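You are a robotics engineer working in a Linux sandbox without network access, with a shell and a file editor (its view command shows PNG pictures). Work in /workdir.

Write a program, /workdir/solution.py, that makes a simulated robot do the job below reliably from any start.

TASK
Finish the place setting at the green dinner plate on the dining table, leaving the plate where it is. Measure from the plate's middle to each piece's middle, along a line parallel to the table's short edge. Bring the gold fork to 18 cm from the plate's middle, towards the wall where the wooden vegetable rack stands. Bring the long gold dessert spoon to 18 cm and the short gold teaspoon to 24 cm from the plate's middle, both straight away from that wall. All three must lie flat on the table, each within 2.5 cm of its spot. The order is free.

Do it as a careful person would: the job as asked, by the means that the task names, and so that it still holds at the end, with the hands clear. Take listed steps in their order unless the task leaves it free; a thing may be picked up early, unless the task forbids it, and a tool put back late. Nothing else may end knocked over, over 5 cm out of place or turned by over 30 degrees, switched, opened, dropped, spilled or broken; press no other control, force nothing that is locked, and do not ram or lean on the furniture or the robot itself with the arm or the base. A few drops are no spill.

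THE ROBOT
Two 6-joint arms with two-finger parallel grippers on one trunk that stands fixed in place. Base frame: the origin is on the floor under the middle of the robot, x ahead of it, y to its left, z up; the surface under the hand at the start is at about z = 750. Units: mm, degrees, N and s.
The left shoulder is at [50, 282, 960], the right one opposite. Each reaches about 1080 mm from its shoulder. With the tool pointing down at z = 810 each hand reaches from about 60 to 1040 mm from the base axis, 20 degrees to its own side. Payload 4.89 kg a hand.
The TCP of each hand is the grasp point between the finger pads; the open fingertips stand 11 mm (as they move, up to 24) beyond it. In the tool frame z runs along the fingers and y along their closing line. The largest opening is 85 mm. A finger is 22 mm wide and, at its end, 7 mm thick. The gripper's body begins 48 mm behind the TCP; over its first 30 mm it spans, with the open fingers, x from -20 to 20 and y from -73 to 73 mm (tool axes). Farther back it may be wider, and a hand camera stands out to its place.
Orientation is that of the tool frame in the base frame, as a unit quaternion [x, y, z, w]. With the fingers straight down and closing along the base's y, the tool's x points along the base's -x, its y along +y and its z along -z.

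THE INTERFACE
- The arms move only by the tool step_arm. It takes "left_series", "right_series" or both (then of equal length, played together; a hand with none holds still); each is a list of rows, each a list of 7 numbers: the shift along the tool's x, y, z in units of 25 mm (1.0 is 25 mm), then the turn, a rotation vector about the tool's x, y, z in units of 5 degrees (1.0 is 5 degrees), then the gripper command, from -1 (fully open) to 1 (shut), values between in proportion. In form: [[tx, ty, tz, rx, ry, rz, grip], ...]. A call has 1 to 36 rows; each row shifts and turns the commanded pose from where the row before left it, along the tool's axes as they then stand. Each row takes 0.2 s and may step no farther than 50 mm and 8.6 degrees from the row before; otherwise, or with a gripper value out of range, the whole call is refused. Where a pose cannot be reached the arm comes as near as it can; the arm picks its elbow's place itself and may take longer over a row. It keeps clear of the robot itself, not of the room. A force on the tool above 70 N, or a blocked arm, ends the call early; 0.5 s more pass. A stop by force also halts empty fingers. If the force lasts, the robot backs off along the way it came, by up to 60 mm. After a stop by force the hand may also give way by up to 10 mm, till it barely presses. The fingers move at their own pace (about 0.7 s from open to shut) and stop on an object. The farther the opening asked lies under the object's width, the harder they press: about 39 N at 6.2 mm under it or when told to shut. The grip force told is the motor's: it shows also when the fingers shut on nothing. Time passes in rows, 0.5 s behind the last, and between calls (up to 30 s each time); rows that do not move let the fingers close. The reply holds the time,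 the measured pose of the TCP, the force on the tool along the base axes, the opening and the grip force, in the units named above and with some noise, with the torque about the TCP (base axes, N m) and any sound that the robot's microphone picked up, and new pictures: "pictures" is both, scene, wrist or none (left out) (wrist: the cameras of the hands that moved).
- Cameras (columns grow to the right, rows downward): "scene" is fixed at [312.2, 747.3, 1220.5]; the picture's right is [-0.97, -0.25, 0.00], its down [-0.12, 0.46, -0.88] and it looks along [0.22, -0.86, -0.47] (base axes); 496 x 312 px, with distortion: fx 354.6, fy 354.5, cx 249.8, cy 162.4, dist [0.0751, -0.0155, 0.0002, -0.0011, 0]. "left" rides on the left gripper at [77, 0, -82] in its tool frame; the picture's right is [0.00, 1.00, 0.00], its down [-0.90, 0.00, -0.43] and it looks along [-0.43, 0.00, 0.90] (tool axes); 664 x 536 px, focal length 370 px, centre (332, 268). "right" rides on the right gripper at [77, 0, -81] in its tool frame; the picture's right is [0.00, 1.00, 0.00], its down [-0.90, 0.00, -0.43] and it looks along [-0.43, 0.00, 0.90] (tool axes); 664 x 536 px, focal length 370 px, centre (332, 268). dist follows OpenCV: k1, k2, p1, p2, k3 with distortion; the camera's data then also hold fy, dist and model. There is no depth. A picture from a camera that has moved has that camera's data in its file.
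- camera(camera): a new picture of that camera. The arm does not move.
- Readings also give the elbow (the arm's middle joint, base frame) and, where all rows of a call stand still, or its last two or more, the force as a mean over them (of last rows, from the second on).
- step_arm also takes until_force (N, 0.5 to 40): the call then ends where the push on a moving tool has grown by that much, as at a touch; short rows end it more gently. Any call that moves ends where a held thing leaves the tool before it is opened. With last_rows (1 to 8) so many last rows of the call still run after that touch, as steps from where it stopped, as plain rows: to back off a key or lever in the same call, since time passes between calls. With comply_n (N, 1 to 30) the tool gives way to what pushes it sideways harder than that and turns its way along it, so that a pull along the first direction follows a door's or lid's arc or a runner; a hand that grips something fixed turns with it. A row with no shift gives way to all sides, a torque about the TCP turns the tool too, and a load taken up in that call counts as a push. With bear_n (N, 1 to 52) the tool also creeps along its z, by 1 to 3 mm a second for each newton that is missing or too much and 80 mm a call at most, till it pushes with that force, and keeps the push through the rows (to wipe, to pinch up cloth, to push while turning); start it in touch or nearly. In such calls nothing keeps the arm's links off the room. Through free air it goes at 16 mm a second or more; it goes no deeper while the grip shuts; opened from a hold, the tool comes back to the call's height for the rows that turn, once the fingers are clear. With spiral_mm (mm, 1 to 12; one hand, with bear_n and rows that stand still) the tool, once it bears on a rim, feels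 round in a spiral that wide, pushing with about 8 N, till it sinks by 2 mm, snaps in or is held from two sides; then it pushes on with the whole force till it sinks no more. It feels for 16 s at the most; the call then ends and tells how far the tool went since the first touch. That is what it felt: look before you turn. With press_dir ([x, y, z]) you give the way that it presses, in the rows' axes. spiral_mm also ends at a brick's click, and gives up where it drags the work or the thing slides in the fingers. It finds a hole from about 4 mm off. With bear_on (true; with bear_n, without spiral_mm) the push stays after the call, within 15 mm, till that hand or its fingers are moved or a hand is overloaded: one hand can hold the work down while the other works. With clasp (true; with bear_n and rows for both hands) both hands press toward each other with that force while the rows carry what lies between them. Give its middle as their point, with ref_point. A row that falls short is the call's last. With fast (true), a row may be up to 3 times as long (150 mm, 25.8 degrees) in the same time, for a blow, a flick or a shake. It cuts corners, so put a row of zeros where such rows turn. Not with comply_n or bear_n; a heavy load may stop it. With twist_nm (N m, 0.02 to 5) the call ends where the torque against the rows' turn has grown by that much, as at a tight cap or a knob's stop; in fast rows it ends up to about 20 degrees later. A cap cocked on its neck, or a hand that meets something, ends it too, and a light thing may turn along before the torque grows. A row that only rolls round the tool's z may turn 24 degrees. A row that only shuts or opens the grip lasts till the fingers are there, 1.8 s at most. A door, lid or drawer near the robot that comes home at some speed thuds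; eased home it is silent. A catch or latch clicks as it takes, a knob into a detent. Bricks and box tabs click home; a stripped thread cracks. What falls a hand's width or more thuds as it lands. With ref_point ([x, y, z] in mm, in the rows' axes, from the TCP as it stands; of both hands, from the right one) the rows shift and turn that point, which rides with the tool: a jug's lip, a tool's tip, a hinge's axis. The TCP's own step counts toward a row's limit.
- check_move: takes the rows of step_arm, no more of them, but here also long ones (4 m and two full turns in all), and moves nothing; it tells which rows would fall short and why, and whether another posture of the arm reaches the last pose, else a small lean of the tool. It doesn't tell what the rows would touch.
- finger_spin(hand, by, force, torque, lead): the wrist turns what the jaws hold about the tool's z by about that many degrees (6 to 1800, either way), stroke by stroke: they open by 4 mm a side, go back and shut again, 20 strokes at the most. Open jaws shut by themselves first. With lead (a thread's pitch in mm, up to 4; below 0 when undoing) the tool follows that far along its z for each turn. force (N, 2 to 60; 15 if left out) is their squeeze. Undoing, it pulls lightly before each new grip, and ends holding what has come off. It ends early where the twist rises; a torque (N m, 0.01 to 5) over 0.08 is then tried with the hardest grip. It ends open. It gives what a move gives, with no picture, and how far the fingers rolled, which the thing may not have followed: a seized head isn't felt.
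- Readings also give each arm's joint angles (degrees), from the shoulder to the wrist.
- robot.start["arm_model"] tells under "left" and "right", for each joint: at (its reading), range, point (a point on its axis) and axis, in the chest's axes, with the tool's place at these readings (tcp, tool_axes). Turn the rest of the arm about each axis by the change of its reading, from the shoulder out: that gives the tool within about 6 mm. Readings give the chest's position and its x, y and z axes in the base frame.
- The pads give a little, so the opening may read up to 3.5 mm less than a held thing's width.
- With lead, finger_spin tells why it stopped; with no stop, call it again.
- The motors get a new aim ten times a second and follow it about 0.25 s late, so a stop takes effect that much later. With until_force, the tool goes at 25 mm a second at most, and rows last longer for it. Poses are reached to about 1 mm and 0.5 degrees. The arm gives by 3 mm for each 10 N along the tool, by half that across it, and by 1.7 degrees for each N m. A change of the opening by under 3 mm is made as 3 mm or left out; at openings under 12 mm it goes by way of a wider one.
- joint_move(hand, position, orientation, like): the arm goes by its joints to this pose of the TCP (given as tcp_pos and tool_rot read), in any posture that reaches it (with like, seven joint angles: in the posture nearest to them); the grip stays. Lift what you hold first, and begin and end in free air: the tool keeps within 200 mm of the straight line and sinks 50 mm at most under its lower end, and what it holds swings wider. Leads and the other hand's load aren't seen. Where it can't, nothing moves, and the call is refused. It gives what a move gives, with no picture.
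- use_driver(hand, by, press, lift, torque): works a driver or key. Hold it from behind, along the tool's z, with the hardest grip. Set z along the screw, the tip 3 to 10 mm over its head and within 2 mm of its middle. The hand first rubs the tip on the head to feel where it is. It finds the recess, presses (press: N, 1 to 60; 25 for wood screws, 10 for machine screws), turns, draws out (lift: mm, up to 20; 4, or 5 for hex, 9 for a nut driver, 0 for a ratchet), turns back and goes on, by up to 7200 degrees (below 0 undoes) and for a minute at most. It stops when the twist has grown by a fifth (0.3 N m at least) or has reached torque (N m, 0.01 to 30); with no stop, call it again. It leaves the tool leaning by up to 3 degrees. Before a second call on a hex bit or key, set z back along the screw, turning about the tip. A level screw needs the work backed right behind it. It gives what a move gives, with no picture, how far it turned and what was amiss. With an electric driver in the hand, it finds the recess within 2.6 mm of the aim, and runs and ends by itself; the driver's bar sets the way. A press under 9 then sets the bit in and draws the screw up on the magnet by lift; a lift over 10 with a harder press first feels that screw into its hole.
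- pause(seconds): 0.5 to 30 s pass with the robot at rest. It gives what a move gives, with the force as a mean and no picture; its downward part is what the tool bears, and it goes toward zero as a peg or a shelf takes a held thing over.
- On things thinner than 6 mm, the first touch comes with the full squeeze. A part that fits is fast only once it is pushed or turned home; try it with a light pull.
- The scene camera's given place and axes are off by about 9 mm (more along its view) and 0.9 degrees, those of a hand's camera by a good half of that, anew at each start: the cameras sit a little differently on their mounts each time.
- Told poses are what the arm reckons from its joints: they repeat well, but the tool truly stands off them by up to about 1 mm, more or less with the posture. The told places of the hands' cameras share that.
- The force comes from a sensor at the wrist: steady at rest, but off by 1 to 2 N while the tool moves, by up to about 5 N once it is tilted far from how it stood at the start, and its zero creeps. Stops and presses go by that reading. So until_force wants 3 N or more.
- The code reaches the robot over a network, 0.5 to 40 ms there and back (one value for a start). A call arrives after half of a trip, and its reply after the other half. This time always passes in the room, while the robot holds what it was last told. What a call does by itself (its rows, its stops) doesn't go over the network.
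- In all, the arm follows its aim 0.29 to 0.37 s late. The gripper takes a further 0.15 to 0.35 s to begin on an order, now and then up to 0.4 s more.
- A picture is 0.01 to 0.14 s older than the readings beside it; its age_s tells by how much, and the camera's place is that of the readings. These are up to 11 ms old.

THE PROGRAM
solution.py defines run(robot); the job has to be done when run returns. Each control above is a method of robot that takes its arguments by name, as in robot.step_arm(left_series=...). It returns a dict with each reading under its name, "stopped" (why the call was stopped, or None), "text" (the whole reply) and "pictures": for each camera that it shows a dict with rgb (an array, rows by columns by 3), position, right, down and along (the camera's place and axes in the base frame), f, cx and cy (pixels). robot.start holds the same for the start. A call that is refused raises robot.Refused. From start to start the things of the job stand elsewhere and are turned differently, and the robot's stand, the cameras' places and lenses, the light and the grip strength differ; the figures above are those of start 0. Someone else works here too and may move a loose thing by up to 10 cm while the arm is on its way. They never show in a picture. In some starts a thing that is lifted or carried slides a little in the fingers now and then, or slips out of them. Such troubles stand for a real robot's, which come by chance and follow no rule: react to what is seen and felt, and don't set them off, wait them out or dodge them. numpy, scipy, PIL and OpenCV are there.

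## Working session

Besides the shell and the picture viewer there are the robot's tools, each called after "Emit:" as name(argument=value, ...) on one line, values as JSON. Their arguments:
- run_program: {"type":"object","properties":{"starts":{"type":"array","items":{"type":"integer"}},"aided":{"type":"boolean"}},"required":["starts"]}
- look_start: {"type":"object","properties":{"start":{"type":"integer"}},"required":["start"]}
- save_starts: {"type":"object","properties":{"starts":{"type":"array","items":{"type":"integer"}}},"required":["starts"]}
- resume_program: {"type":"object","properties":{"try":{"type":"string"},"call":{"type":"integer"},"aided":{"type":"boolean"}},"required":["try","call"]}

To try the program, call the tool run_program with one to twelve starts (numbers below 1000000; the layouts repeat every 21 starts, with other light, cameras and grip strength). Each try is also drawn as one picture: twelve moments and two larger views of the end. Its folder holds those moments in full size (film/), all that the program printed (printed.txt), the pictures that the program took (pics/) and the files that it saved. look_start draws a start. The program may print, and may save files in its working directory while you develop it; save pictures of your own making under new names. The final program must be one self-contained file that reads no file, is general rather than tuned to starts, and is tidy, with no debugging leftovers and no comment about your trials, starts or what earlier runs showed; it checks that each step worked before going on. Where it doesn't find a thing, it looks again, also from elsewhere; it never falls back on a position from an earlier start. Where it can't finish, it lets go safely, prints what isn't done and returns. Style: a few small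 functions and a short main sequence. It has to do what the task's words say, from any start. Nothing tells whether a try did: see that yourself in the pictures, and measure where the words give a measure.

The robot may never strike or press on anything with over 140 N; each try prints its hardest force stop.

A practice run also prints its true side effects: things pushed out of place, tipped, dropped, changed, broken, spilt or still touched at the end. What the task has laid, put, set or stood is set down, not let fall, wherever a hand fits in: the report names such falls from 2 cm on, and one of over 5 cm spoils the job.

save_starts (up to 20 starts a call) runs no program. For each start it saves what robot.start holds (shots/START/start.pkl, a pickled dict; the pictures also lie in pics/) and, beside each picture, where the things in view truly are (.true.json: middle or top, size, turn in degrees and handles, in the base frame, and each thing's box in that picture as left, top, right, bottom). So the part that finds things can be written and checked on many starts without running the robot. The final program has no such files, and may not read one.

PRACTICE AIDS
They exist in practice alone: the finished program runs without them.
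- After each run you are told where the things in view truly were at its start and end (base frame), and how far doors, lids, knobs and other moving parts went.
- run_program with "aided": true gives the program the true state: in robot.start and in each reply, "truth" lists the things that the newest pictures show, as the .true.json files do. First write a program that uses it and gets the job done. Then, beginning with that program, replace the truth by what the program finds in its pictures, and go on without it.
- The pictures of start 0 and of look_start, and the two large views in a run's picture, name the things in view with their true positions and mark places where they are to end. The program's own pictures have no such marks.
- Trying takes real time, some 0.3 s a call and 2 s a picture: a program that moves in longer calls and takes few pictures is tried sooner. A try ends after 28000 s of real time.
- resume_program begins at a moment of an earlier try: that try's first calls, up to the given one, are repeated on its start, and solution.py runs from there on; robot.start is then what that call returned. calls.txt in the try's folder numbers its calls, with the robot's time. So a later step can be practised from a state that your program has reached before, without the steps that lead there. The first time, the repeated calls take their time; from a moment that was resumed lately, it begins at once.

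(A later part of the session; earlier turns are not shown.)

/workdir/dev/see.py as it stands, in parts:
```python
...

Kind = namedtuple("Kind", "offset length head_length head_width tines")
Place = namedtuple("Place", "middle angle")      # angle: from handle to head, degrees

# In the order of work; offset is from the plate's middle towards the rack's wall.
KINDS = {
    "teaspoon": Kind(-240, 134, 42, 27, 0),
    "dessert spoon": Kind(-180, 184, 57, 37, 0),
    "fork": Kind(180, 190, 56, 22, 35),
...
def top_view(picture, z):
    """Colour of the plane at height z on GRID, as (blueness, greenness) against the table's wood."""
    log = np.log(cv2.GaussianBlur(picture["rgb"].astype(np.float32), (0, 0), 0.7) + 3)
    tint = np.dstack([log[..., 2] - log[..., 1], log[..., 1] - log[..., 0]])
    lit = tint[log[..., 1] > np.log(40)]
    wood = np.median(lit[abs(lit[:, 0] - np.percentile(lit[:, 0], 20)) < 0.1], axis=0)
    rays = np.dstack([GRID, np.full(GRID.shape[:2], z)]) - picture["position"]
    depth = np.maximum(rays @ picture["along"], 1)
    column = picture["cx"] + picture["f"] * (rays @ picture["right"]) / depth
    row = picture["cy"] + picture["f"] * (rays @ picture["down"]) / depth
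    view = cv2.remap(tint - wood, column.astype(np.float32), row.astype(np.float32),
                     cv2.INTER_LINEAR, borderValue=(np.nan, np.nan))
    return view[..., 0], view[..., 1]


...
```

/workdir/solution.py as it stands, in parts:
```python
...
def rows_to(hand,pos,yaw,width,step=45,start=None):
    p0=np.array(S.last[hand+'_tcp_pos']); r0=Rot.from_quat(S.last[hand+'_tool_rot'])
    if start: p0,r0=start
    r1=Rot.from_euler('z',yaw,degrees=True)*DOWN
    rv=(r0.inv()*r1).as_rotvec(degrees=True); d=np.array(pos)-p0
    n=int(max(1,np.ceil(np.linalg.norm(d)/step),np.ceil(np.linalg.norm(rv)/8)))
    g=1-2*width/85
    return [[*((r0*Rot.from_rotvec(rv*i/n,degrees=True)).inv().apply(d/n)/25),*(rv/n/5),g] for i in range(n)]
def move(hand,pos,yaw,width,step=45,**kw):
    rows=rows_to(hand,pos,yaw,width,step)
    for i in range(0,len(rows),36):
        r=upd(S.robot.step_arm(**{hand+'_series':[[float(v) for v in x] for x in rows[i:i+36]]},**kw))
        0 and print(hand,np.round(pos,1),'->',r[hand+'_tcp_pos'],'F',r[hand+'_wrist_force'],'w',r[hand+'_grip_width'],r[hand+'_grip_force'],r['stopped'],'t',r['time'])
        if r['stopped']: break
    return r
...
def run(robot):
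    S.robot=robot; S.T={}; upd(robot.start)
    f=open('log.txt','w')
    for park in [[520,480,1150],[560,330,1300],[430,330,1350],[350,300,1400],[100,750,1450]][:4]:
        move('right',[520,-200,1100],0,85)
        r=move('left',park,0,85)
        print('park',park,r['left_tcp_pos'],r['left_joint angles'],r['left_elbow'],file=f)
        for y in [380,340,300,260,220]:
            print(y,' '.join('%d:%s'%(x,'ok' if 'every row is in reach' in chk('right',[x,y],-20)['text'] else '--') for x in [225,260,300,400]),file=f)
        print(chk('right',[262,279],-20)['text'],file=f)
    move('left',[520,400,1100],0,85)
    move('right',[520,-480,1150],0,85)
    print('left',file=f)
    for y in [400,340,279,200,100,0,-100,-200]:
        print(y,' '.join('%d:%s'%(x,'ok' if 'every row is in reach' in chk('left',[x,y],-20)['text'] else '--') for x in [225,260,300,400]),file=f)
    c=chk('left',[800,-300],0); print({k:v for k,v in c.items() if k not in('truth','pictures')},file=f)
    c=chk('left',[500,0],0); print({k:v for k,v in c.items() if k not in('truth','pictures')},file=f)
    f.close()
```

```bash
cd /workdir; cat > main.py <<'EOF'
"""Lay the gold fork, dessert spoon and teaspoon beside the green dinner plate.

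The robot stands at the table's short edge with the vegetable rack's wall on its left.
It looks with a hand camera, moves one piece that is off its spot, and looks again,
until all three measure right.  Units are mm and degrees, in the base frame.
"""
from collections import Counter, namedtuple
from itertools import product

import cv2
import numpy as np
from numpy.linalg import norm
from scipy.spatial.transform import Rotation
from scipy.stats import siegelslopes

Kind = namedtuple("Kind", "offset length head_length head_width tines")
Place = namedtuple("Place", "middle angle")       # a piece's angle runs from handle to head
Scene = namedtuple("Scene", "edge plate pieces")  # the edge's angle runs into the table
Plan = namedtuple("Plan", "hand offset opening route")

# In the order of work.  The offset is from the plate's middle towards the rack's wall.
KINDS = {
    "teaspoon": Kind(-240, 134, 42, 27, 0),
    "dessert spoon": Kind(-180, 184, 57, 37, 0),
    "fork": Kind(180, 190, 56, 22, 35),
}
PLATE_RADIUS, PLATE_HEIGHT = 128, 22
TOLERANCE = 12                                    # of the 25 allowed; the rest is for measuring
MAX_MOVES = 18

TABLE_Z = 750
TOUCH_Z = TABLE_Z + 24                            # TCP when nearly shut fingers meet the table
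CARRY_Z = TOUCH_Z + 34                            # low, yet over the plate's rim
HOVER_Z = TABLE_Z + 180
VIEW_Z = TABLE_Z + 460
VIEWS = [(330, 0), (540, 0), (350, 250), (600, 250), (720, 60)]  # y towards the hand's own side
PARK = (400, 320, 1380)
TRUNK_FRONT = 175
SIDE = {"left": 1, "right": -1}
OTHER = {"left": "right", "right": "left"}
OPEN, SHUT, RELEASE = 85, 0, 24
DOWN = Rotation.from_quat([0, 1, 0, 0])

CELL = 2.0                                        # pixel size of the top view
STAMP = 110                                       # side of a piece's silhouette, in cells
GRID = np.dstack(np.meshgrid(np.arange(100, 1100, CELL), np.arange(-600, 600, CELL), indexing="ij"))


class Trouble(Exception):
    """A step did not work."""


def unit(angle):
    return np.stack([np.cos(np.radians(angle)), np.sin(np.radians(angle))], -1)


def fold(angle):
    """The direction of a line, from -90 to 90."""
    return (angle + 90) % 180 - 90


# ---------------------------------------------------------------- seeing

def project(picture, points):
    """Columns and rows at which the picture shows these points."""
    rays = points - picture["position"]
    scale = picture["f"] / np.maximum(rays @ picture["along"], 1)
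    return (np.float32(picture["cx"] + scale * (rays @ picture["right"])),
            np.float32(picture["cy"] + scale * (rays @ picture["down"])))


def mount_error(picture, tcp, turn):
    """(contrast, shift in tool axes) of the camera place that best fits the dark, open pads."""
    corners = np.array([[11, 6, 11], [11, 0, 11], [-11, 0, 11], [-11, 0, -20]]) + [0, OPEN / 2, 0]
    rim = np.concatenate([np.linspace(a, b, 10)[1:-1] for a, b in zip(corners, corners[1:])])
    outward = np.repeat([[0.8, 0, 0], [0, -0.8, 0], [0, -0.8, 0]], 8, axis=0)
    light = np.log(cv2.GaussianBlur(picture["rgb"].mean(axis=2, dtype=np.float32), (0, 0), 1) + 10)

    def light_at(points, shifts):
        points = tcp + turn.apply(np.vstack([points, points * [1, -1, 1]]))
        return cv2.remap(light, *project(picture, points - turn.apply(shifts)[:, None]), cv2.INTER_LINEAR)

    shift = np.zeros(3)
    for reach in (16, 2):
        shifts = shift + np.array(list(product(np.linspace(-reach, reach, 25), repeat=3)))
        contrast = np.minimum(light_at(rim + outward, shifts) - light_at(rim - outward, shifts), 1).mean(axis=1)
        shift = shifts[np.argmax(contrast)]
    return contrast.max(), tuple(shift)


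def finger_mask(picture, tcp, turn):
    """The pixels that the open fingers hide."""
    mask = np.zeros(picture["rgb"].shape[:2], np.uint8)
    profile = [(41, 13), (54, 13), (80, -30), (80, -55), (41, -55)]
    for side in (-1, 1):
        points = tcp + turn.apply([(x, side * y, z) for x in (-14, 14) for y, z in profile])
        cv2.fillConvexPoly(mask, cv2.convexHull(np.int32(project(picture, points)).T.copy()), 1)
    return mask > 0


def top_view(picture, z):
    """(blueness, greenness) against the table's wood for the plane at height z; NaN where unseen.

    Both are log ratios of colour channels, so that shadows and exposure drop out."""
    log = np.log(cv2.GaussianBlur(np.float32(picture["rgb"]), (0, 0), 0.7) + 3)
    tint = np.dstack([log[..., 2] - log[..., 1], log[..., 1] - log[..., 0]])
    sample = tint[~picture["hidden"]]
    tint -= np.median(sample[abs(sample[:, 0] - np.percentile(sample[:, 0], 20)) < 0.1], axis=0)
    tint[picture["hidden"]] = np.nan
    pixels = project(picture, np.dstack([GRID, np.full(GRID.shape[:2], z)]))
    view = cv2.remap(tint, *pixels, cv2.INTER_LINEAR, borderValue=(np.nan, np.nan))
    return view[..., 0], view[..., 1]


def patches(mask, least_area):
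    """The mask's large connected parts, each as a mask."""
    solid = cv2.morphologyEx(np.uint8(mask), cv2.MORPH_OPEN, np.ones((3, 3)))
    count, labels, stats, _ = cv2.connectedComponentsWithStats(solid)
    return [labels == i for i in range(1, count) if stats[i, cv2.CC_STAT_AREA] * CELL ** 2 > least_area]


def find_edge(picture):
    """The table's near, short edge, or None."""
    blue, green = top_view(picture, TABLE_Z)
    for table in patches((blue < 0.1) & (green < 0.1), 100000):
        columns = np.flatnonzero(table.any(axis=0))
        rows = table.argmax(axis=0)[columns]
        x, y = GRID[rows, columns][blue[rows - 3, columns] > 0.12].T
        if len(x) * CELL > 400:
            slope, start = siegelslopes(x, y)
            if np.sum(abs(start + slope * y - x) < 4) * CELL > 400:
                return Place(np.array([start, 0.0]), -np.degrees(np.arctan(slope)))
    return None


def find_plate(picture, slack):
    """The middle of the pale green disc whose radii are within slack of the plate's, or None."""
    blue, green = top_view(picture, TABLE_Z + PLATE_HEIGHT)
    pale = (blue > 0.12) & (blue < 0.42) & (green > 0.1) & (green < 0.5)
    for patch in patches(cv2.morphologyEx(np.uint8(pale), cv2.MORPH_CLOSE, np.ones((7, 7))), 20000):
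        middle, sides, _ = cv2.minAreaRect(np.float32(GRID[patch]))
        round_enough = patch.sum() * CELL ** 2 < 0.9 * sides[0] * sides[1]
        if round_enough and np.all(abs(np.divide(sides, 2) - PLATE_RADIUS) < slack) \
                and np.nanmedian(green[patch]) > 0.2:
            return np.array(middle)
    return None


def silhouette(kind):
    """A piece from above with its head along +x, and the area close around it."""
    steps = np.linspace(-STAMP * CELL / 2, STAMP * CELL / 2, 4 * STAMP)
    x, y = np.meshgrid(steps, abs(steps), indexing="ij")
    tip, neck = kind.length / 2, kind.length / 2 - kind.head_length
    handle = (x > -tip) & (x < neck) & (y < np.interp(x, [-tip, neck], [5.5, 2.7]))
    if kind.tines:
        head = ((x >= neck) & (x < tip) & (y < kind.head_width / 2)) * np.where(x > tip - kind.tines, 0.5, 1)
    else:
        head = np.hypot((2 * x - tip - neck) / kind.head_length, 2 * y / kind.head_width) < 1
    shape = cv2.resize(np.float32(handle + head), (STAMP, STAMP), interpolation=cv2.INTER_AREA)
    return cv2.GaussianBlur(shape, (0, 0), 1), cv2.dilate(np.float32(shape > 0.2), np.ones((7, 7)))


def best_fit(gold, unseen, kind, angles):
    """(score up to 1, middle in cells, angle) of the wholly seen pose that best explains the gold."""
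    stamps, centre, fits = silhouette(kind), (STAMP - 1) / 2, []
    for angle in angles:
        turn = cv2.getRotationMatrix2D((centre, centre), float(angle), 1)
        shape, around = (cv2.warpAffine(stamp, turn, stamp.shape) for stamp in stamps)
        gain = 2 * cv2.matchTemplate(gold, shape, cv2.TM_CCORR)
        gain -= cv2.matchTemplate(gold ** 2 + 20 * unseen, around, cv2.TM_CCORR)
        _, most, _, (column, row) = cv2.minMaxLoc(gain)
        fits.append((most / np.sum(shape ** 2), (row + centre, column + centre), angle))
    return max(fits)


def find_pieces(picture, z=TABLE_Z + 3):
    """The places of the gold pieces that the picture shows whole, by name."""
    blue, green = (np.pad(tint, STAMP, constant_values=np.nan) for tint in top_view(picture, z))
    gold = np.nan_to_num(np.clip((-blue - 0.08) / 0.4, 0, 1) * (abs(green + 0.05) < 0.2))
    gold, unseen = cv2.GaussianBlur(np.float32(gold), (0, 0), 1), np.float32(np.isnan(blue))
    fits = []
    for patch in patches(cv2.dilate(np.uint8(gold > 0.3), np.ones((5, 5))), 2000):
        cells = np.argwhere(patch)
        low, high = cells.min(axis=0) - STAMP // 2, cells.max(axis=0) + STAMP // 2
        crop = np.s_[low[0]:high[0], low[1]:high[1]]
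        for name, kind in KINDS.items():
            rough = best_fit(gold[crop], unseen[crop], kind, range(0, 360, 5))[2]
            score, cell, angle = best_fit(gold[crop], unseen[crop], kind, range(rough - 3, rough + 4))
            fits.append((score, name, Place(GRID[0, 0] + CELL * (low + cell - STAMP), angle)))
    found = {}
    for score, name, place in sorted(fits, key=lambda fit: -fit[0]):
        taken = any(norm(place.middle - other.middle) < 90
                    and abs(unit(other.angle + 90) @ (place.middle - other.middle)) < 8
                    and abs(fold(place.angle - other.angle)) < 15 for other in found.values())
        if score > 0.72 and name not in found and not taken:
            found[name] = place
    return found


# ---------------------------------------------------------------- moving

class Arms:
    """Both arms, with the tools pointing down.  A pose is (x, y, z, yaw)."""

    def __init__(self, robot):
        self.robot, self.state = robot, robot.start
        self.mount = {hand: (0.4, (0, 0, 0)) for hand in SIDE}  # best (contrast, shift) so far
        self.last_hand = "right"

    def tool(self, hand):
        return np.array(self.state[hand + "_tcp_pos"]), Rotation.from_quat(self.state[hand + "_tool_rot"])

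    def opening(self, hand):
        return self.state[hand + "_grip_width"]

    def at_height(self, hand, z):
        """The hand's present pose, at another height."""
        position, turn = self.tool(hand)
        return (*position[:2], z, (turn * DOWN.inv()).as_euler("zyx", degrees=True)[0])

    def rows(self, hand, poses, opening, stride):
        position, turn = self.tool(hand)
        rows = []
        for *target, yaw in poses:
            shift = target - position
            spin = (turn.inv() * Rotation.from_euler("z", yaw, degrees=True) * DOWN).as_rotvec(degrees=True)
            count = int(max(norm(shift) / stride, norm(spin) / max(8, stride / 6))) + 1
            for _ in range(count):
                rows.append([*turn.inv().apply(shift / count) / 25, *spin / count / 5, 1 - 2 * opening / OPEN])
                turn = turn * Rotation.from_rotvec(spin / count, degrees=True)
            position = position + shift
        return np.array(rows).tolist()

    def reaches(self, hand, poses):
        reply = self.robot.check_move(**{hand + "_series": self.rows(hand, poses, OPEN, 130)})
        return "every row is in reach" in reply["text"]

    def play(self, hand, rows, **options):
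        """Run the rows, and return why they were stopped, or None."""
        for first in range(0, len(rows), 36):
            self.state = self.robot.step_arm(**{hand + "_series": rows[first:first + 36]}, **options)
            if self.state["stopped"]:
                return self.state["stopped"]
        return None

    def move(self, hand, poses, opening, stride=45, slack=8):
        stopped = self.play(hand, self.rows(hand, poses, opening, stride))
        if stopped or norm(self.tool(hand)[0] - poses[-1][:3]) > slack:
            raise Trouble(stopped or f"the {hand} hand fell short")

    def grip(self, hand, opening):
        self.play(hand, [[0, 0, 0, 0, 0, 0, 1 - 2 * opening / OPEN]])

    def touch_down(self, hand, xy, yaw, opening):
        """Lower the hand until it touches, slowly near the table; tell whether it did."""
        return any(self.play(hand, self.rows(hand, [(*xy, z, yaw)], opening, stride), until_force=4)
                   for z, stride in ((TOUCH_Z + 7, 4), (TOUCH_Z - 10, 1)))

    def park(self, hand):
        pose = (PARK[0], SIDE[hand] * PARK[1], PARK[2], 0)
        if norm(self.tool(hand)[0] - pose[:3]) > 20:
            self.move(hand, [pose], OPEN, slack=20)

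    def look(self, hand, pose):
        """A picture from as near to the pose as the hand gets, with its camera's place corrected."""
        self.last_hand = hand
        self.move(hand, [pose], OPEN, slack=np.inf)
        self.play(hand, [[0, 0, 0, 0, 0, 0, -1]] * 2, pictures="wrist")
        picture, (tcp, turn) = dict(self.state["pictures"][hand]), self.tool(hand)
        self.mount[hand] = max(self.mount[hand], mount_error(picture, tcp, turn))
        picture["position"] = picture["position"] + turn.apply(self.mount[hand][1])
        picture["hidden"] = finger_mask(picture, tcp, turn)
        return picture


# ---------------------------------------------------------------- planning

def spot(scene, name):
    """Where the piece belongs, lying along the table."""
    return Place(scene.plate + KINDS[name].offset * unit(scene.edge.angle + 90), scene.edge.angle)


def discs(name, place):
    """(middles, radii) of discs that cover the piece; place may hold many poses."""
    kind = KINDS[name]
    along = np.linspace(6 - kind.length / 2, kind.length / 2 - 10, 14)
    radii = np.where(along > kind.length / 2 - kind.head_length, kind.head_width / 2, 6)
    return place.middle[..., None, :] + along[:, None] * unit(place.angle)[..., None, :], radii


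def from_edge(scene, points):
    return (points - scene.edge.middle) @ unit(scene.edge.angle)


def from_plate(scene, points):
    return norm(points - scene.plate, axis=-1) - PLATE_RADIUS


def from_others(scene, name, points):
    room = np.full(points.shape[:-1], np.inf)
    for other in scene.pieces.keys() - {name}:
        middles, radii = discs(other, scene.pieces[other])
        room = np.minimum(room, np.min(norm(points[..., None, :] - middles, axis=-1) - radii, axis=-1))
    return room


def gap(scene, name, place):
    """The free width between the piece at that place and the plate or any other piece."""
    middles, radii = discs(name, place)
    return np.min(np.minimum(from_plate(scene, middles), from_others(scene, name, middles)) - radii, axis=-1)


def is_laid(scene, name):
    place, goal = scene.pieces.get(name), spot(scene, name)
    return (place is not None and norm(place.middle - goal.middle) < TOLERANCE
            and abs(fold(place.angle - goal.angle)) < 15 and gap(scene, name, place) > 0)


def least_turn(scene, name, place):
    """The same place, with the piece's head the way round that needs the smaller turn of the hand."""
    angle = scene.pieces[name].angle
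    return Place(place.middle, angle - fold(angle) + place.angle)


def spare_place(scene, name):
    """A free place before the plate that both hands reach."""
    options = [least_turn(scene, name, Place(scene.edge.middle + depth * unit(scene.edge.angle) + (0, y), angle))
               for depth, y, angle in product(range(100, 260, 25), range(-250, 251, 25), (-75, 0, 75))]
    return max(options, key=lambda place: min(gap(scene, name, place), 30) - abs(place.middle[1]) / 20)


def route_cost(scene, name, route):
    """The route's length, weighted where a slip would not end on bare table."""
    corners = np.array([(*place.middle, place.angle) for place in route])
    poses = np.concatenate([np.linspace(a, b, 16) for a, b in zip(corners, corners[1:])])
    places = Place(poses[1:, :2], poses[1:, 2])
    middles, _ = discs(name, places)
    risk = (np.maximum(30 - gap(scene, name, places), 0)
            + np.maximum(25 - from_edge(scene, middles).min(axis=-1), 0)
            + 3 * np.maximum(75 - from_edge(scene, places.middle), 0)
            + 30 * np.maximum(TRUNK_FRONT + 8 - middles[..., 0].min(axis=-1), 0))
    return norm(np.diff(poses, axis=0), axis=1) @ (1 + risk / 5)


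def best_route(scene, name, goal):
    """Places from where the piece lies to the goal: straight, or by a lane along the table's edge."""
    start = scene.pieces[name]
    routes = [[start, goal]]
    for depth, turn, first, last in product(range(60, 340, 20), (-75, -40, 0, 40, 75), (0, 0.25), (0.75, 1)):
        points = [start.middle + share * (goal.middle - start.middle) for share in (first, last)]
        lane = [point + (depth - from_edge(scene, point)) * unit(scene.edge.angle) for point in points]
        routes.append([start, *(least_turn(scene, name, Place(point, turn)) for point in lane), goal])
    return min(routes, key=lambda route: route_cost(scene, name, route))


def grips(scene, name):
    """(offset from the middle, opening) for holds on the handle; roomy, central ones first."""
    kind, place = KINDS[name], scene.pieces[name]

    def cost(grip):
        offset, opening = grip
        fingers = place.middle + offset * unit(place.angle) + np.outer((-1, 1), unit(place.angle + 90)) * opening / 2
        room = np.min([abs(from_plate(scene, fingers)) - 6, from_others(scene, name, fingers),
                       from_edge(scene, fingers)])
        return 20 * max(18 - room, 0) + abs(offset) - 5 * opening

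    offsets = [offset for offset in range(-70, 30, 10)
               if 15 < offset + kind.length / 2 <= kind.length - kind.head_length - 15]
    return sorted(product(offsets, (32, 20)), key=cost)


def hand_poses(route, offset, z):
    """The poses of a hand that holds the piece at that offset all along the route."""
    flip = route[0].angle - fold(route[0].angle)
    return [(*(place.middle + offset * unit(place.angle)), z, place.angle - flip) for place in route]


def make_plan(arms, scene, name, misses):
    """A way within reach to the piece's spot, or else to a spare place."""
    own = "left" if KINDS[name].offset > 0 else "right"
    target = least_turn(scene, name, spot(scene, name))
    goals = [target] * bool(gap(scene, name, target) > 3) + [spare_place(scene, name)]
    for goal, hand in product(goals, (own, OTHER[own])):
        route = best_route(scene, name, goal)
        arms.park(OTHER[hand])
        for offset, opening in grips(scene, name)[misses % 4:][:6]:
            if arms.reaches(hand, hand_poses(route, 0, HOVER_Z)[:1] + hand_poses(route, offset, TOUCH_Z)):
                return Plan(hand, offset, opening, route)
    raise Trouble("out of reach")


# ---------------------------------------------------------------- the job

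def survey(arms):
    """Look from one place after another until the edge, the plate and all pieces are found."""
    edge, plate, pieces = None, None, {}
    for hand, (x, y) in product((arms.last_hand, OTHER[arms.last_hand]), VIEWS):
        arms.park(OTHER[hand])
        picture = arms.look(hand, (x, SIDE[hand] * y, VIEW_Z, 0))
        edge = edge or find_edge(picture)
        pieces = {**find_pieces(picture), **pieces}
        rough = find_plate(picture, slack=45) if plate is None else None
        if rough is not None:
            picture = arms.look(hand, (rough[0] - 30, rough[1], VIEW_Z, 0))
            plate = find_plate(picture, slack=10)
            pieces.update(find_pieces(picture))
        if edge and plate is not None and len(pieces) == len(KINDS):
            break
    if not edge or plate is None:
        raise Trouble("the plate or the table's edge was not found")
    return Scene(edge, plate, pieces)


def look_closely(arms, scene, name, hand):
    """The piece's place as seen from right above it, if it still lies where it was."""
    place = scene.pieces[name]
    on_plate = from_plate(scene, discs(name, place)[0]).min() < 0
    picture = arms.look(hand, (*place.middle, HOVER_Z, fold(place.angle)))
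    seen = find_pieces(picture, TABLE_Z + (15 if on_plate else 3)).get(name)
    turn = 180 if seen is None else (seen.angle - place.angle + 180) % 360 - 180
    if abs(turn) > 15 or norm(seen.middle - place.middle) > 20:
        raise Trouble("it is not where it was seen")
    return Place(seen.middle, place.angle + turn)


def pick(arms, hand, pose, opening):
    """Pinch the handle with the fingertips on the table, and tell whether it is held."""
    x, y, _, yaw = pose
    arms.move(hand, [(x, y, CARRY_Z + 20, yaw), (x, y, CARRY_Z, yaw)], opening, stride=25)
    if not arms.touch_down(hand, (x, y), yaw, opening):
        return False
    arms.grip(hand, SHUT)
    return 3 < arms.opening(hand) < 14


def let_go(arms, hand):
    """Set down whatever is held where the hand is, and rise clear."""
    x, y, _, yaw = arms.at_height(hand, TOUCH_Z)
    if 0.8 < arms.opening(hand) < 14 and arms.tool(hand)[0][2] > TOUCH_Z + 3:
        arms.touch_down(hand, (x, y), yaw, SHUT)
    opening = float(np.clip(arms.opening(hand), RELEASE, OPEN))
    if arms.opening(hand) > 0.8:
        arms.grip(hand, opening)
    arms.move(hand, [(x, y, CARRY_Z + 30, yaw), (x, y, HOVER_Z, yaw)], opening, stride=30, slack=np.inf)


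def bring(arms, scene, name, misses):
    """Take the piece towards its spot; the hand ends empty and clear of the table."""
    plan = make_plan(arms, scene, name, misses[name])
    start = look_closely(arms, scene, name, plan.hand)
    poses = hand_poses(plan.route, plan.offset, CARRY_Z)
    poses[0] = (*(start.middle + plan.offset * unit(start.angle)), CARRY_Z,
                poses[0][3] + start.angle - plan.route[0].angle)
    try:
        if not pick(arms, plan.hand, poses[0], plan.opening):
            misses[name] += 1
            raise Trouble("the fingers did not get it")
        arms.move(plan.hand, poses[:1], SHUT, stride=12)
        arms.move(plan.hand, poses[1:], SHUT, stride=24)
        if arms.opening(plan.hand) < 0.8:
            raise Trouble("it slipped out")
    finally:
        let_go(arms, plan.hand)


def next_piece(scene, failures):
    """The piece to move now: one whose spot is free if there is any, and the least failed."""
    names = [name for name in KINDS if name in scene.pieces and not is_laid(scene, name)]
    return min(names, default=None, key=lambda name: (
        failures[name] // 4, gap(scene, name, least_turn(scene, name, spot(scene, name))) <= 3))


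def report(scene):
    for name in KINDS:
        if scene is None or name not in scene.pieces:
            print(f"NOT DONE: the {name} could not be checked")
        else:
            off = norm(scene.pieces[name].middle - spot(scene, name).middle)
            print(f"{'done' if is_laid(scene, name) else 'NOT DONE'}: the {name} is {off:.0f} mm from its spot")


def run(robot):
    arms, misses, failures = Arms(robot), Counter(), Counter()
    for moves in range(MAX_MOVES + 1):
        scene = name = None
        try:
            scene = survey(arms)
            name = next_piece(scene, failures)
            if name is None or moves == MAX_MOVES:
                break
            bring(arms, scene, name, misses)
        except (Trouble, robot.Refused) as trouble:
            print(f"{name or 'survey'}: {trouble}")
            failures[name] += 1
            if failures[None] > 2:
                break
    report(scene)
EOF
cat > dev/hook.py <<'EOF'


# ---- development logging
import pickle as _pk
_LOG=open('log.txt','w'); _PICS=[]; _T={}
def _log(*a): print(*a,file=_LOG,flush=True)
def _wrap():
    play0,look0,survey0,plan0,run0=Arms.play,Arms.look,survey,make_plan,run
    def play(self,hand,rows,**o):
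        r=play0(self,hand,rows,**o); s=self.state
        _log('  t',s['time'],hand,len(rows),s[hand+'_tcp_pos'],'yaw %.0f'%self.at_height(hand,0)[3],'F',s[hand+'_wrist_force'],'w',s[hand+'_grip_width'],(r or '')[:90])
        for t in s.get('truth') or []:
            if t['name'] in _T and (norm(np.subtract(t['centre'],_T[t['name']]['centre']))>3 or abs(t.get('tilt',0)-_T[t['name']].get('tilt',0))>2) if 'centre' in t else False:
                _log('  TRUTH',t['name'],_T[t['name']]['centre'],'->',t['centre'],t['yaw'],'tilt',t['tilt'])
            _T[t['name']]=t
        return r
    def look(self,hand,pose):
        p=look0(self,hand,pose); _PICS.append(dict(pic=p,hand=hand,pose=pose,truth=dict(_T),time=self.state['time'])); return p
    def sv(arms):
        s=survey0(arms)
        _log('SURVEY t',arms.state['time'],'edge %.0f %.1f'%(s.edge.middle[0],s.edge.angle),'plate',s.plate.round(),{n:(p.middle.round().tolist(),p.angle) for n,p in s.pieces.items()})
        return s
    def mp(arms,scene,name,*a):
        p=plan0(arms,scene,name,*a); _log('PLAN',name,p.hand,p.offset,p.opening,[(*q.middle.round().tolist(),round(float(q.angle))) for q in p.route]); return p
    def rn(robot):
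        try: run0(robot)
        finally: _pk.dump(_PICS,open('pics.pkl','wb'))
    Arms.play,Arms.look=play,look
    globals().update(survey=sv,make_plan=mp,run=rn)
_wrap()
EOF
cat main.py dev/hook.py > solution.py
cat > dev/ev3.py <<'EOF'
import sys,glob,pickle,time; sys.path.insert(0,'.')
from main import *
E={}; t0=time.time(); n_=0
def prep(e):
    p=dict(e['pic']); y=p['right']; z=p['along']*np.cos(np.radians(25.5))-p['down']*np.sin(np.radians(25.5))
    R=Rotation.from_matrix(np.array([np.cross(y,z),y,z]).T); tcp=np.array(e['tcp'])
    p['position']=p['position']+R.apply(mount_error(p,tcp,R)[1]); p['hidden']=finger_mask(p,tcp,R); return p
V=[]
for d in sorted(glob.glob('runs/004_*')):
    for e in pickle.load(open(d+'/data.pkl','rb')):
        tag=e['tag'].split()[0]
        if tag=='close': continue
        p=prep(e); n_+=1
        if len(V)<4 and n_%5==0: v=p['rgb'][...,::-1].copy(); v[p['hidden'],2]=160; V.append(v[250:])
        if tag=='survey':
            g=find_edge(p); E.setdefault('edge',[]).append([g.middle[0]-(e['truth']['fork']['centre'][0]-330),g.angle]) if g else print(d,'no edge')
        P=find_plate(p,45 if tag=='survey' else 10); TP=np.array(e['truth']['dinner plate']['centre'][:2])
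        if P is not None: E.setdefault('plate@'+tag,[]).append(P-TP)
        elif tag in('survey','plate'): print(d,tag,'no plate')
        F=find_pieces(p)
        for n,q in F.items():
            t=e['truth'][n]; err=q.middle-t['centre'][:2]; da=(q.angle-t['yaw']-90+180)%360-180
            if norm(err)>12 or abs(da)>4: print('BAD',d,e['tag'],n,err,da)
            E.setdefault(n+'@'+tag,[]).append([*err,da])
        for n in KINDS:
            if e['tag'] in('survey','hover '+n) and n not in F: print('MISS',d,e['tag'],n)
for k,v in E.items(): v=np.array(v); print(k,len(v),'mean',v.mean(0).round(1),'sd',v.std(0).round(1),'max',abs(v).max(0).round(1))
print((time.time()-t0)/n_); cv2.imwrite('/tmp/m.png',np.vstack([np.hstack(V[:2]),np.hstack(V[2:])]))
EOF
python3 dev/ev3.py
```

```text
MISS runs/004_start27 survey fork
MISS runs/004_start31 survey fork
MISS runs/004_start8 survey fork
MISS runs/004_start9 survey fork
edge 12 mean [0.1 0.1] sd [3.7 0.2] max [10.   0.5]
plate@survey 12 mean [-4.4  3.7] sd [4.4 5.1] max [13.2 19.7]
teaspoon@survey 12 mean [-2.4  0.2  0.2] sd [2.4 1.5 0.6] max [5. 3. 1.]
dessert spoon@survey 12 mean [-0.8 -0.1  0.7] sd [2.3 1.8 0.5] max [5. 3. 1.]
fork@survey 8 mean [-2.2  0.  -0.1] sd [3.  2.  0.3] max [7. 3. 1.]
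plate@plate 24 mean [-1.9 -0.7] sd [2.5 1.6] max [6.  5.5]
fork@plate 21 mean [-0.7 -3.3  0. ] sd [2.7 2.8 0.6] max [ 5. 11.  2.]
teaspoon@hover 18 mean [-1.3  0.2  0.5] sd [1.3 1.1 0.8] max [5. 2. 2.]
dessert spoon@hover 17 mean [ 0.6 -0.5  0.4] sd [1.5 1.3 0.7] max [3. 3. 2.]
fork@hover 19 mean [-2.4 -0.5 -0.2] sd [3.  1.8 0.4] max [9. 5. 1.]
2.016133146153556
```

View /tmp/m.png

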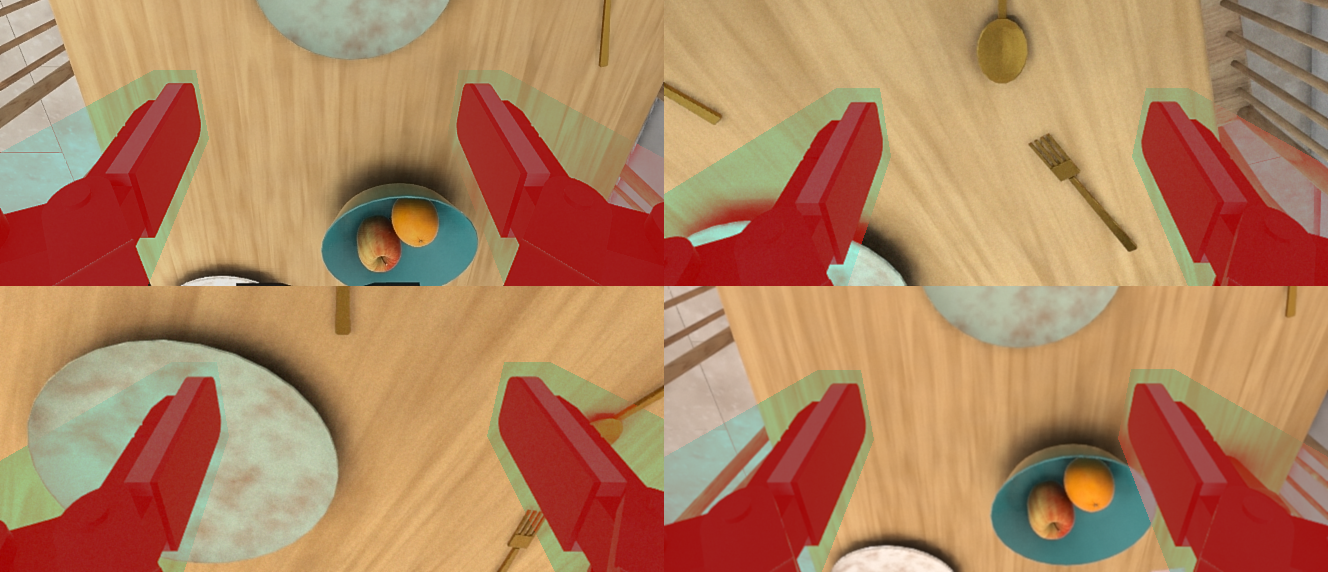

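Emit:
run_program(starts=[0,1,9,14], aided=true)

```text
start 0: the program ran to its end; ended at 166 s after 71 calls; force stops 0; side effects: none; picture: runs/006_start0/film.png
truly, at the start (base frame, mm): fork middle [560.0, 230.0, 752.0], turned 105.0 degrees; dessert spoon middle [312.0, 239.0, 753.0], turned -110.0 degrees; teaspoon middle [352.0, -34.0, 753.0], turned 115.0 degrees; pot of basil middle [950.0, 230.0, 875.0], turned 110.0 degrees; dinner plate middle [585.0, -99.0, 762.0], turned 90.0 degrees; orange middle [918.0, -1.0, 799.0], turned 130.0 degrees; mixing bowl middle [950.0, -30.0, 791.0], turned 90.0 degrees
truly, at the end (base frame, mm): fork middle [583.0, 83.0, 752.0], turned 91.0 degrees; dining table top [950.0, -80.0, 750.0], turned 90.0 degrees; dessert spoon middle [581.0, -276.0, 753.0], turned -89.0 degrees; teaspoon middle [590.0, -336.0, 753.0], turned 91.0 degrees
teaspoon: stopped in row 3 (right hand): the held thing left the tool; the commanded pose is now the measured one
done: the teaspoon is 5 mm from its spot
done: the dessert spoon is 4 mm from its spot
done: the fork is 1 mm from its spot

start 1: the program ran to its end; ended at 141 s after 60 calls; force stops 0; side effects: none; picture: runs/006_start1/film.png
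truly, at the start (base frame, mm): fork middle [560.0, 230.0, 752.0], turned 105.0 degrees; dessert spoon middle [314.0, 229.0, 753.0], turned -110.0 degrees; teaspoon middle [281.0, 76.0, 753.0], turned 115.0 degrees; dinner plate middle [500.0, -113.0, 762.0], turned 90.0 degrees; orange middle [918.0, -1.0, 799.0], turned 130.0 degrees; apple middle [981.0, -56.0, 798.0], turned 90.0 degrees; mixing bowl middle [950.0, -30.0, 791.0], turned 90.0 degrees
truly, at the end (base frame, mm): fork middle [504.0, 70.0, 752.0], turned 90.0 degrees; dining table top [950.0, -80.0, 750.0], turned 90.0 degrees; dessert spoon middle [501.0, -289.0, 753.0], turned -90.0 degrees; teaspoon middle [503.0, -352.0, 753.0], turned 90.0 degrees
done: the teaspoon is 3 mm from its spot
done: the dessert spoon is 5 mm from its spot
done: the fork is 5 mm from its spot

start 9: the program ran to its end; ended at 142 s after 57 calls; force stops 0; side effects: none; picture: runs/006_start9/film.png
truly, at the start (base frame, mm): fork middle [510.0, 330.0, 752.0], turned 105.0 degrees; dessert spoon middle [262.0, 279.0, 753.0], turned -110.0 degrees; teaspoon middle [243.0, 154.0, 753.0], turned 115.0 degrees; dinner plate middle [602.0, 40.0, 762.0], turned 90.0 degrees; pot of basil middle [900.0, 330.0, 875.0], turned 110.0 degrees; orange middle [868.0, 99.0, 799.0], turned 130.0 degrees
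truly, at the end (base frame, mm): fork middle [602.0, 220.0, 752.0], turned 91.0 degrees; dining table top [900.0, 20.0, 750.0], turned 90.0 degrees; dessert spoon middle [600.0, -140.0, 753.0], turned -89.0 degrees; teaspoon middle [603.0, -201.0, 753.0], turned 91.0 degrees
done: the teaspoon is 3 mm from its spot
done: the dessert spoon is 1 mm from its spot
done: the fork is 1 mm from its spot

start 14: the program ran to its end; ended at 134 s after 57 calls; force stops 0; side effects: none; picture: runs/006_start14/film.png
truly, at the start (base frame, mm): fork middle [810.0, 280.0, 752.0], turned 105.0 degrees; dining table top [1200.0, -30.0, 750.0], turned 90.0 degrees; dessert spoon middle [559.0, 252.0, 753.0], turned -110.0 degrees; teaspoon middle [555.0, -37.0, 753.0], turned 115.0 degrees; dinner plate middle [784.0, -77.0, 762.0], turned 90.0 degrees
truly, at the end (base frame, mm): fork middle [782.0, 103.0, 752.0], turned 90.0 degrees; dining table top [1200.0, -30.0, 750.0], turned 90.0 degrees; dessert spoon middle [781.0, -256.0, 753.0], turned -90.0 degrees; teaspoon middle [785.0, -317.0, 753.0], turned 91.0 degrees
done: the teaspoon is 2 mm from its spot
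done: the dessert spoon is 1 mm from its spot
done: the fork is 2 mm from its spot
```

```bash
cd /workdir; cut -c1-190 runs/006_start0/log.txt | head -52; grep -h PLAN runs/006_start{1,9,14}/log.txt
```

```text
  t 3.1 left 12 [400.0, 319.6, 1378.9] yaw -0 F [0.6, -0.2, -0.4] w 85.2 
  t 6.2 right 12 [328.6, -0.3, 1210.1] yaw -0 F [0.0, -0.1, 0.5] w 85.2 
  t 7.3 right 2 [328.8, -0.3, 1209.6] yaw 0 F [0.2, -0.5, 0.1] w 85.2 
  t 12.3 right 6 [557.1, -94.8, 1210.8] yaw -0 F [0.3, 0.7, -0.6] w 85.2 
  t 13.4 right 2 [556.8, -94.5, 1210.8] yaw 0 F [0.5, 0.6, 0.2] w 85.2 
SURVEY t 13.4 edge 234 0.7 plate [586. -98.] {'dessert spoon': ([313.0, 239.0], 341), 'teaspoon': ([353.0, -33.0], 206), 'fork': ([559.0, 229.0], 196)}
PLAN teaspoon right 0 32 [(353.0, -33.0, 206), (375.0, -110.0, 220), (377.0, -264.0, 220), (589.0, -338.0, 181)]
  t 17.6 right 8 [352.5, -34.0, 929.7] yaw 26 F [0.8, -0.4, 0.1] w 85.2 
  t 18.7 right 2 [352.8, -33.9, 930.0] yaw 26 F [0.8, -0.4, 0.1] w 85.2 
  t 22.3 right 6 [353.5, -31.9, 807.9] yaw 26 F [0.2, 0.2, -0.4] w 31.6 
  t 24.4 right 7 [353.4, -33.1, 780.8] yaw 26 F [-0.3, 0.5, 0.8] w 31.6 
  t 26.9 right 17 [352.9, -32.8, 773.5] yaw 26 F [0.5, 1.0, 1.3] w 31.6 stopped in row 10 (right hand): the force on the tool changed by as much as was asked; the
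  t 28.4 right 1 [352.7, -32.8, 774.2] yaw 26 F [0.4, 1.3, 2.5] w 8.4 
  t 29.7 right 3 [353.0, -33.0, 806.9] yaw 26 F [0.1, 0.4, -1.0] w 0.0 stopped in row 3 (right hand): the held thing left the tool; the commanded pose is now the
  TRUTH teaspoon [352.0, -33.0, 754.0] -> [356.0, -30.0, 753.0] 116.0 tilt 0
  t 31.6 right 6 [352.9, -33.4, 930.0] yaw 26 F [0.5, 0.4, 0.1] w 24.0 
  t 33.6 right 7 [329.6, -0.6, 1209.9] yaw -0 F [-0.1, -0.4, -0.5] w 84.8 
  t 34.7 right 2 [330.3, -0.4, 1210.2] yaw -0 F [-0.4, -0.6, -0.4] w 84.8 
  t 39.3 right 6 [556.2, -94.7, 1210.2] yaw 0 F [-0.5, 0.9, -0.2] w 85.2 
  t 40.4 right 2 [555.7, -94.7, 1209.3] yaw 0 F [-0.2, -0.1, 0.1] w 84.8 
SURVEY t 40.4 edge 234 0.7 plate [586. -97.] {'dessert spoon': ([313.0, 239.0], 341), 'teaspoon': ([357.0, -29.0], 206), 'fork': ([559.0, 229.0], 196)}
PLAN teaspoon right 0 32 [(357.0, -29.0, 206), (375.0, -106.0, 220), (377.0, -262.0, 220), (589.0, -337.0, 181)]
  t 45.5 right 8 [356.0, -28.3, 931.0] yaw 26 F [0.1, 0.5, 0.4] w 84.8 
  t 46.6 right 2 [356.4, -28.6, 931.0] yaw 26 F [0.0, 0.4, 0.4] w 84.8 
  t 50.6 right 6 [357.9, -28.6, 808.0] yaw 26 F [-0.1, 0.8, -0.8] w 32.0 
  t 52.7 right 7 [357.1, -28.9, 780.3] yaw 26 F [0.1, -0.1, 0.6] w 32.0 
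  t 55.3 right 17 [356.8, -29.4, 773.4] yaw 26 F [0.4, 0.3, 1.7] w 32.0 stopped in row 11 (right hand): the force on the tool changed by as much as was asked; the
  t 56.8 right 1 [356.9, -29.2, 774.5] yaw 26 F [0.6, -0.4, 2.9] w 8.4 
  t 58.1 right 3 [357.4, -29.1, 807.0] yaw 26 F [0.1, -0.3, -0.7] w 8.4 
  TRUTH teaspoon [356.0, -29.0, 753.0] -> [357.0, -29.0, 786.0] 116.0 tilt 0
  t 62.9 right 21 [589.9, -335.9, 807.4] yaw 1 F [-1.0, 0.4, 0.3] w 8.4 
  TRUTH teaspoon [357.0, -29.0, 786.0] -> [590.0, -336.0, 787.0] 91.0 tilt 0
  t 65.0 right 7 [590.6, -336.4, 781.1] yaw 1 F [0.0, -0.2, 0.6] w 8.4 
  TRUTH teaspoon [590.0, -336.0, 787.0] -> [590.0, -336.0, 760.0] 91.0 tilt 0
  t 67.6 right 18 [590.4, -336.5, 774.4] yaw 1 F [0.2, 0.3, 1.0] w 8.4 stopped in row 10 (right hand): the force on the tool changed by as much as was asked; the
  TRUTH teaspoon [590.0, -336.0, 760.0] -> [590.0, -336.0, 754.0] 91.0 tilt 0
  t 68.8 right 1 [590.5, -336.5, 774.4] yaw 1 F [-0.2, 0.8, 0.5] w 24.0 
  t 70.9 right 7 [589.1, -335.7, 930.4] yaw 1 F [-0.1, 0.3, -0.6] w 24.0 
  t 74.3 right 12 [330.7, -0.7, 1211.4] yaw -0 F [0.0, -0.9, 0.1] w 85.2 
  t 75.3 right 2 [330.5, -1.2, 1211.5] yaw 0 F [0.5, 0.0, -0.1] w 85.2 
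  t 80.1 right 6 [555.4, -95.4, 1210.3] yaw 0 F [-0.3, 1.1, -0.3] w 85.2 
  t 81.2 right 2 [555.2, -95.3, 1210.3] yaw 0 F [0.0, 0.9, -0.2] w 85.2 
SURVEY t 81.2 edge 233 0.9 plate [586. -97.] {'dessert spoon': ([313.0, 239.0], 342), 'teaspoon': ([593.0, -335.0], 182), 'fork': ([557.0, 229.0], 196)}
PLAN dessert spoon right 0 32 [(313.0, 239.0, 342), (310.0, 239.0, 285), (316.0, -151.0, 285), (589.0, -277.0, 361)]
  t 87.1 right 12 [314.3, 240.5, 929.7] yaw -18 F [0.4, -0.5, 0.8] w 85.2 
  t 88.2 right 2 [314.9, 240.1, 930.2] yaw -18 F [0.1, -0.9, 0.2] w 85.2 
  t 91.5 right 6 [315.1, 238.7, 808.4] yaw -19 F [0.1, 0.4, 0.2] w 32.0 
  t 93.5 right 7 [315.1, 238.7, 781.1] yaw -19 F [0.4, 0.7, 0.8] w 32.0 
  t 96.5 right 18 [314.8, 239.0, 773.3] yaw -19 F [0.7, 0.0, 1.3] w 32.0 stopped in row 12 (right hand): the force on the tool changed by as much as was asked; the
  t 98.0 right 1 [314.9, 239.0, 774.3] yaw -19 F [0.2, -0.3, 2.5] w 8.0 
  t 99.3 right 3 [314.7, 238.8, 807.1] yaw -19 F [-0.9, 0.2, -0.2] w 8.0 
  TRUTH dessert spoon [313.0, 240.0, 754.0] -> [312.0, 240.0, 786.0] -109.0 tilt 0
PLAN teaspoon right -20 32 [(285.0, 79.0, 205), (314.0, 79.0, 255), (314.0, -351.0, 255), (503.0, -351.0, 180)]
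PLAN dessert spoon right 0 32 [(319.0, 231.0, 341), (314.0, 231.0, 285), (314.0, -160.0, 285), (503.0, -290.0, 360)]
PLAN fork left 0 32 [(565.0, 233.0, 195), (503.0, 70.0, 180)]
PLAN teaspoon right 0 32 [(241.0, 153.0, 204), (380.0, 65.0, 220), (381.0, -113.0, 220), (600.0, -201.0, 180)]
PLAN dessert spoon right 0 32 [(257.0, 277.0, 341), (340.0, 172.0, 285), (341.0, -38.0, 285), (599.0, -141.0, 360)]
PLAN fork left 0 32 [(507.0, 327.0, 195), (598.0, 220.0, 180)]
PLAN teaspoon right 0 32 [(553.0, -37.0, 206), (572.0, -107.0, 220), (572.0, -248.0, 220), (784.0, -317.0, 180)]
PLAN dessert spoon right 0 32 [(559.0, 251.0, 341), (552.0, 251.0, 285), (552.0, -130.0, 285), (782.0, -257.0, 360)]
PLAN fork left 0 32 [(809.0, 279.0, 195), (781.0, 103.0, 180)]
```

View /workdir/runs/006_start9/film.png

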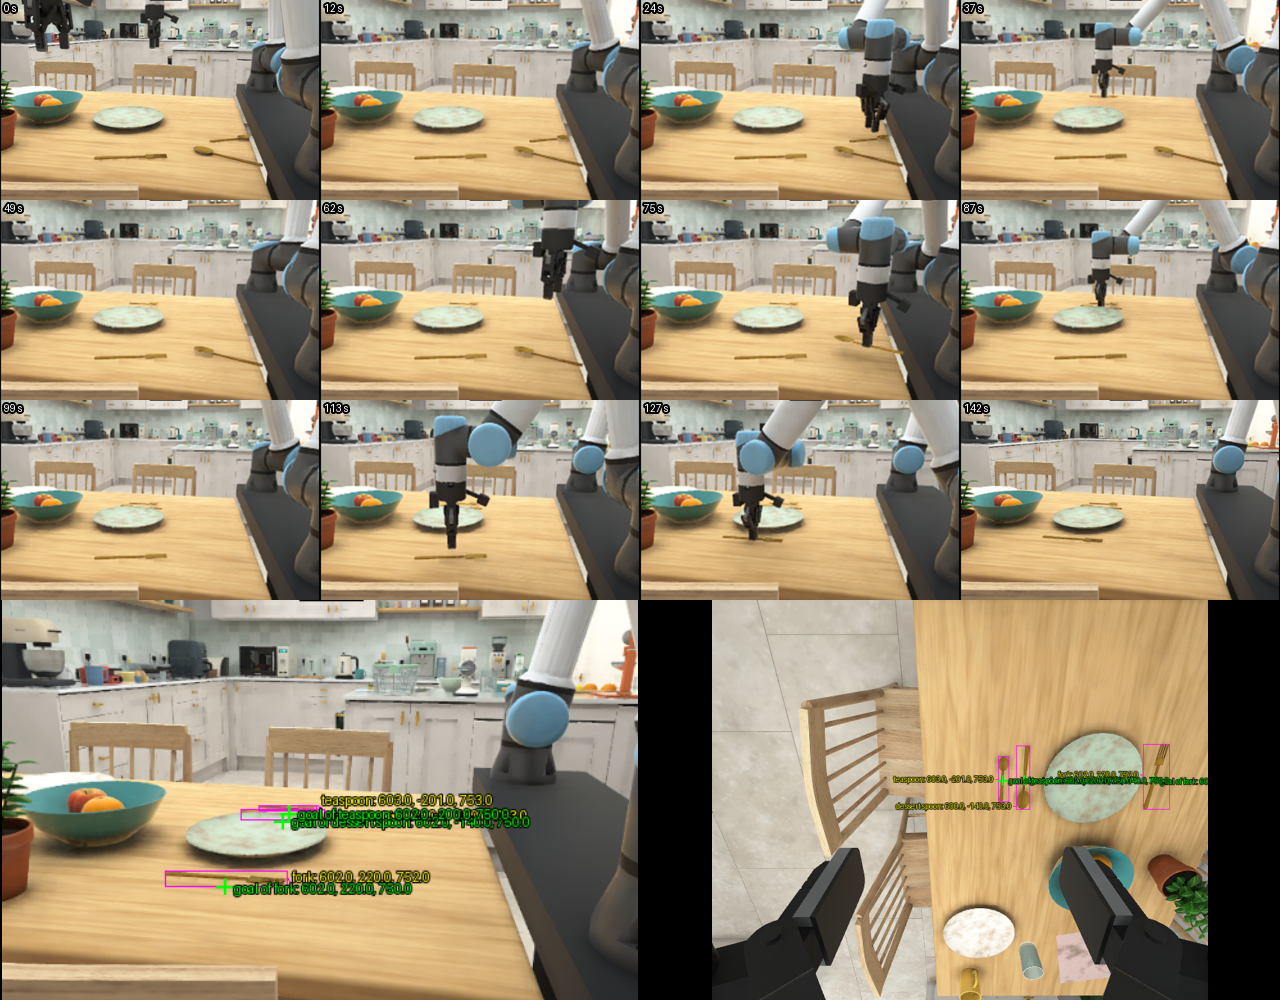

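```bash
cd /workdir; python3 - <<'EOF'
s=open('dev/hook.py').read()
s=s.replace("        finally: _pk.dump(_PICS,open('pics.pkl','wb'))","""        finally:
            _pk.dump(_PICS,open('pics.pkl','wb'))
            if _T:
                P=np.array(_T['dinner plate']['centre'][:2])
                _log('END',{n:(round(float(norm(_T[n]['centre'][:2]-P-[0,k.offset]))),_T[n]['tilt']) for n,k in KINDS.items()})""")
open('dev/hook.py','w').write(s)
EOF
cat main.py dev/hook.py > solution.py
```

```text
(no output)
```

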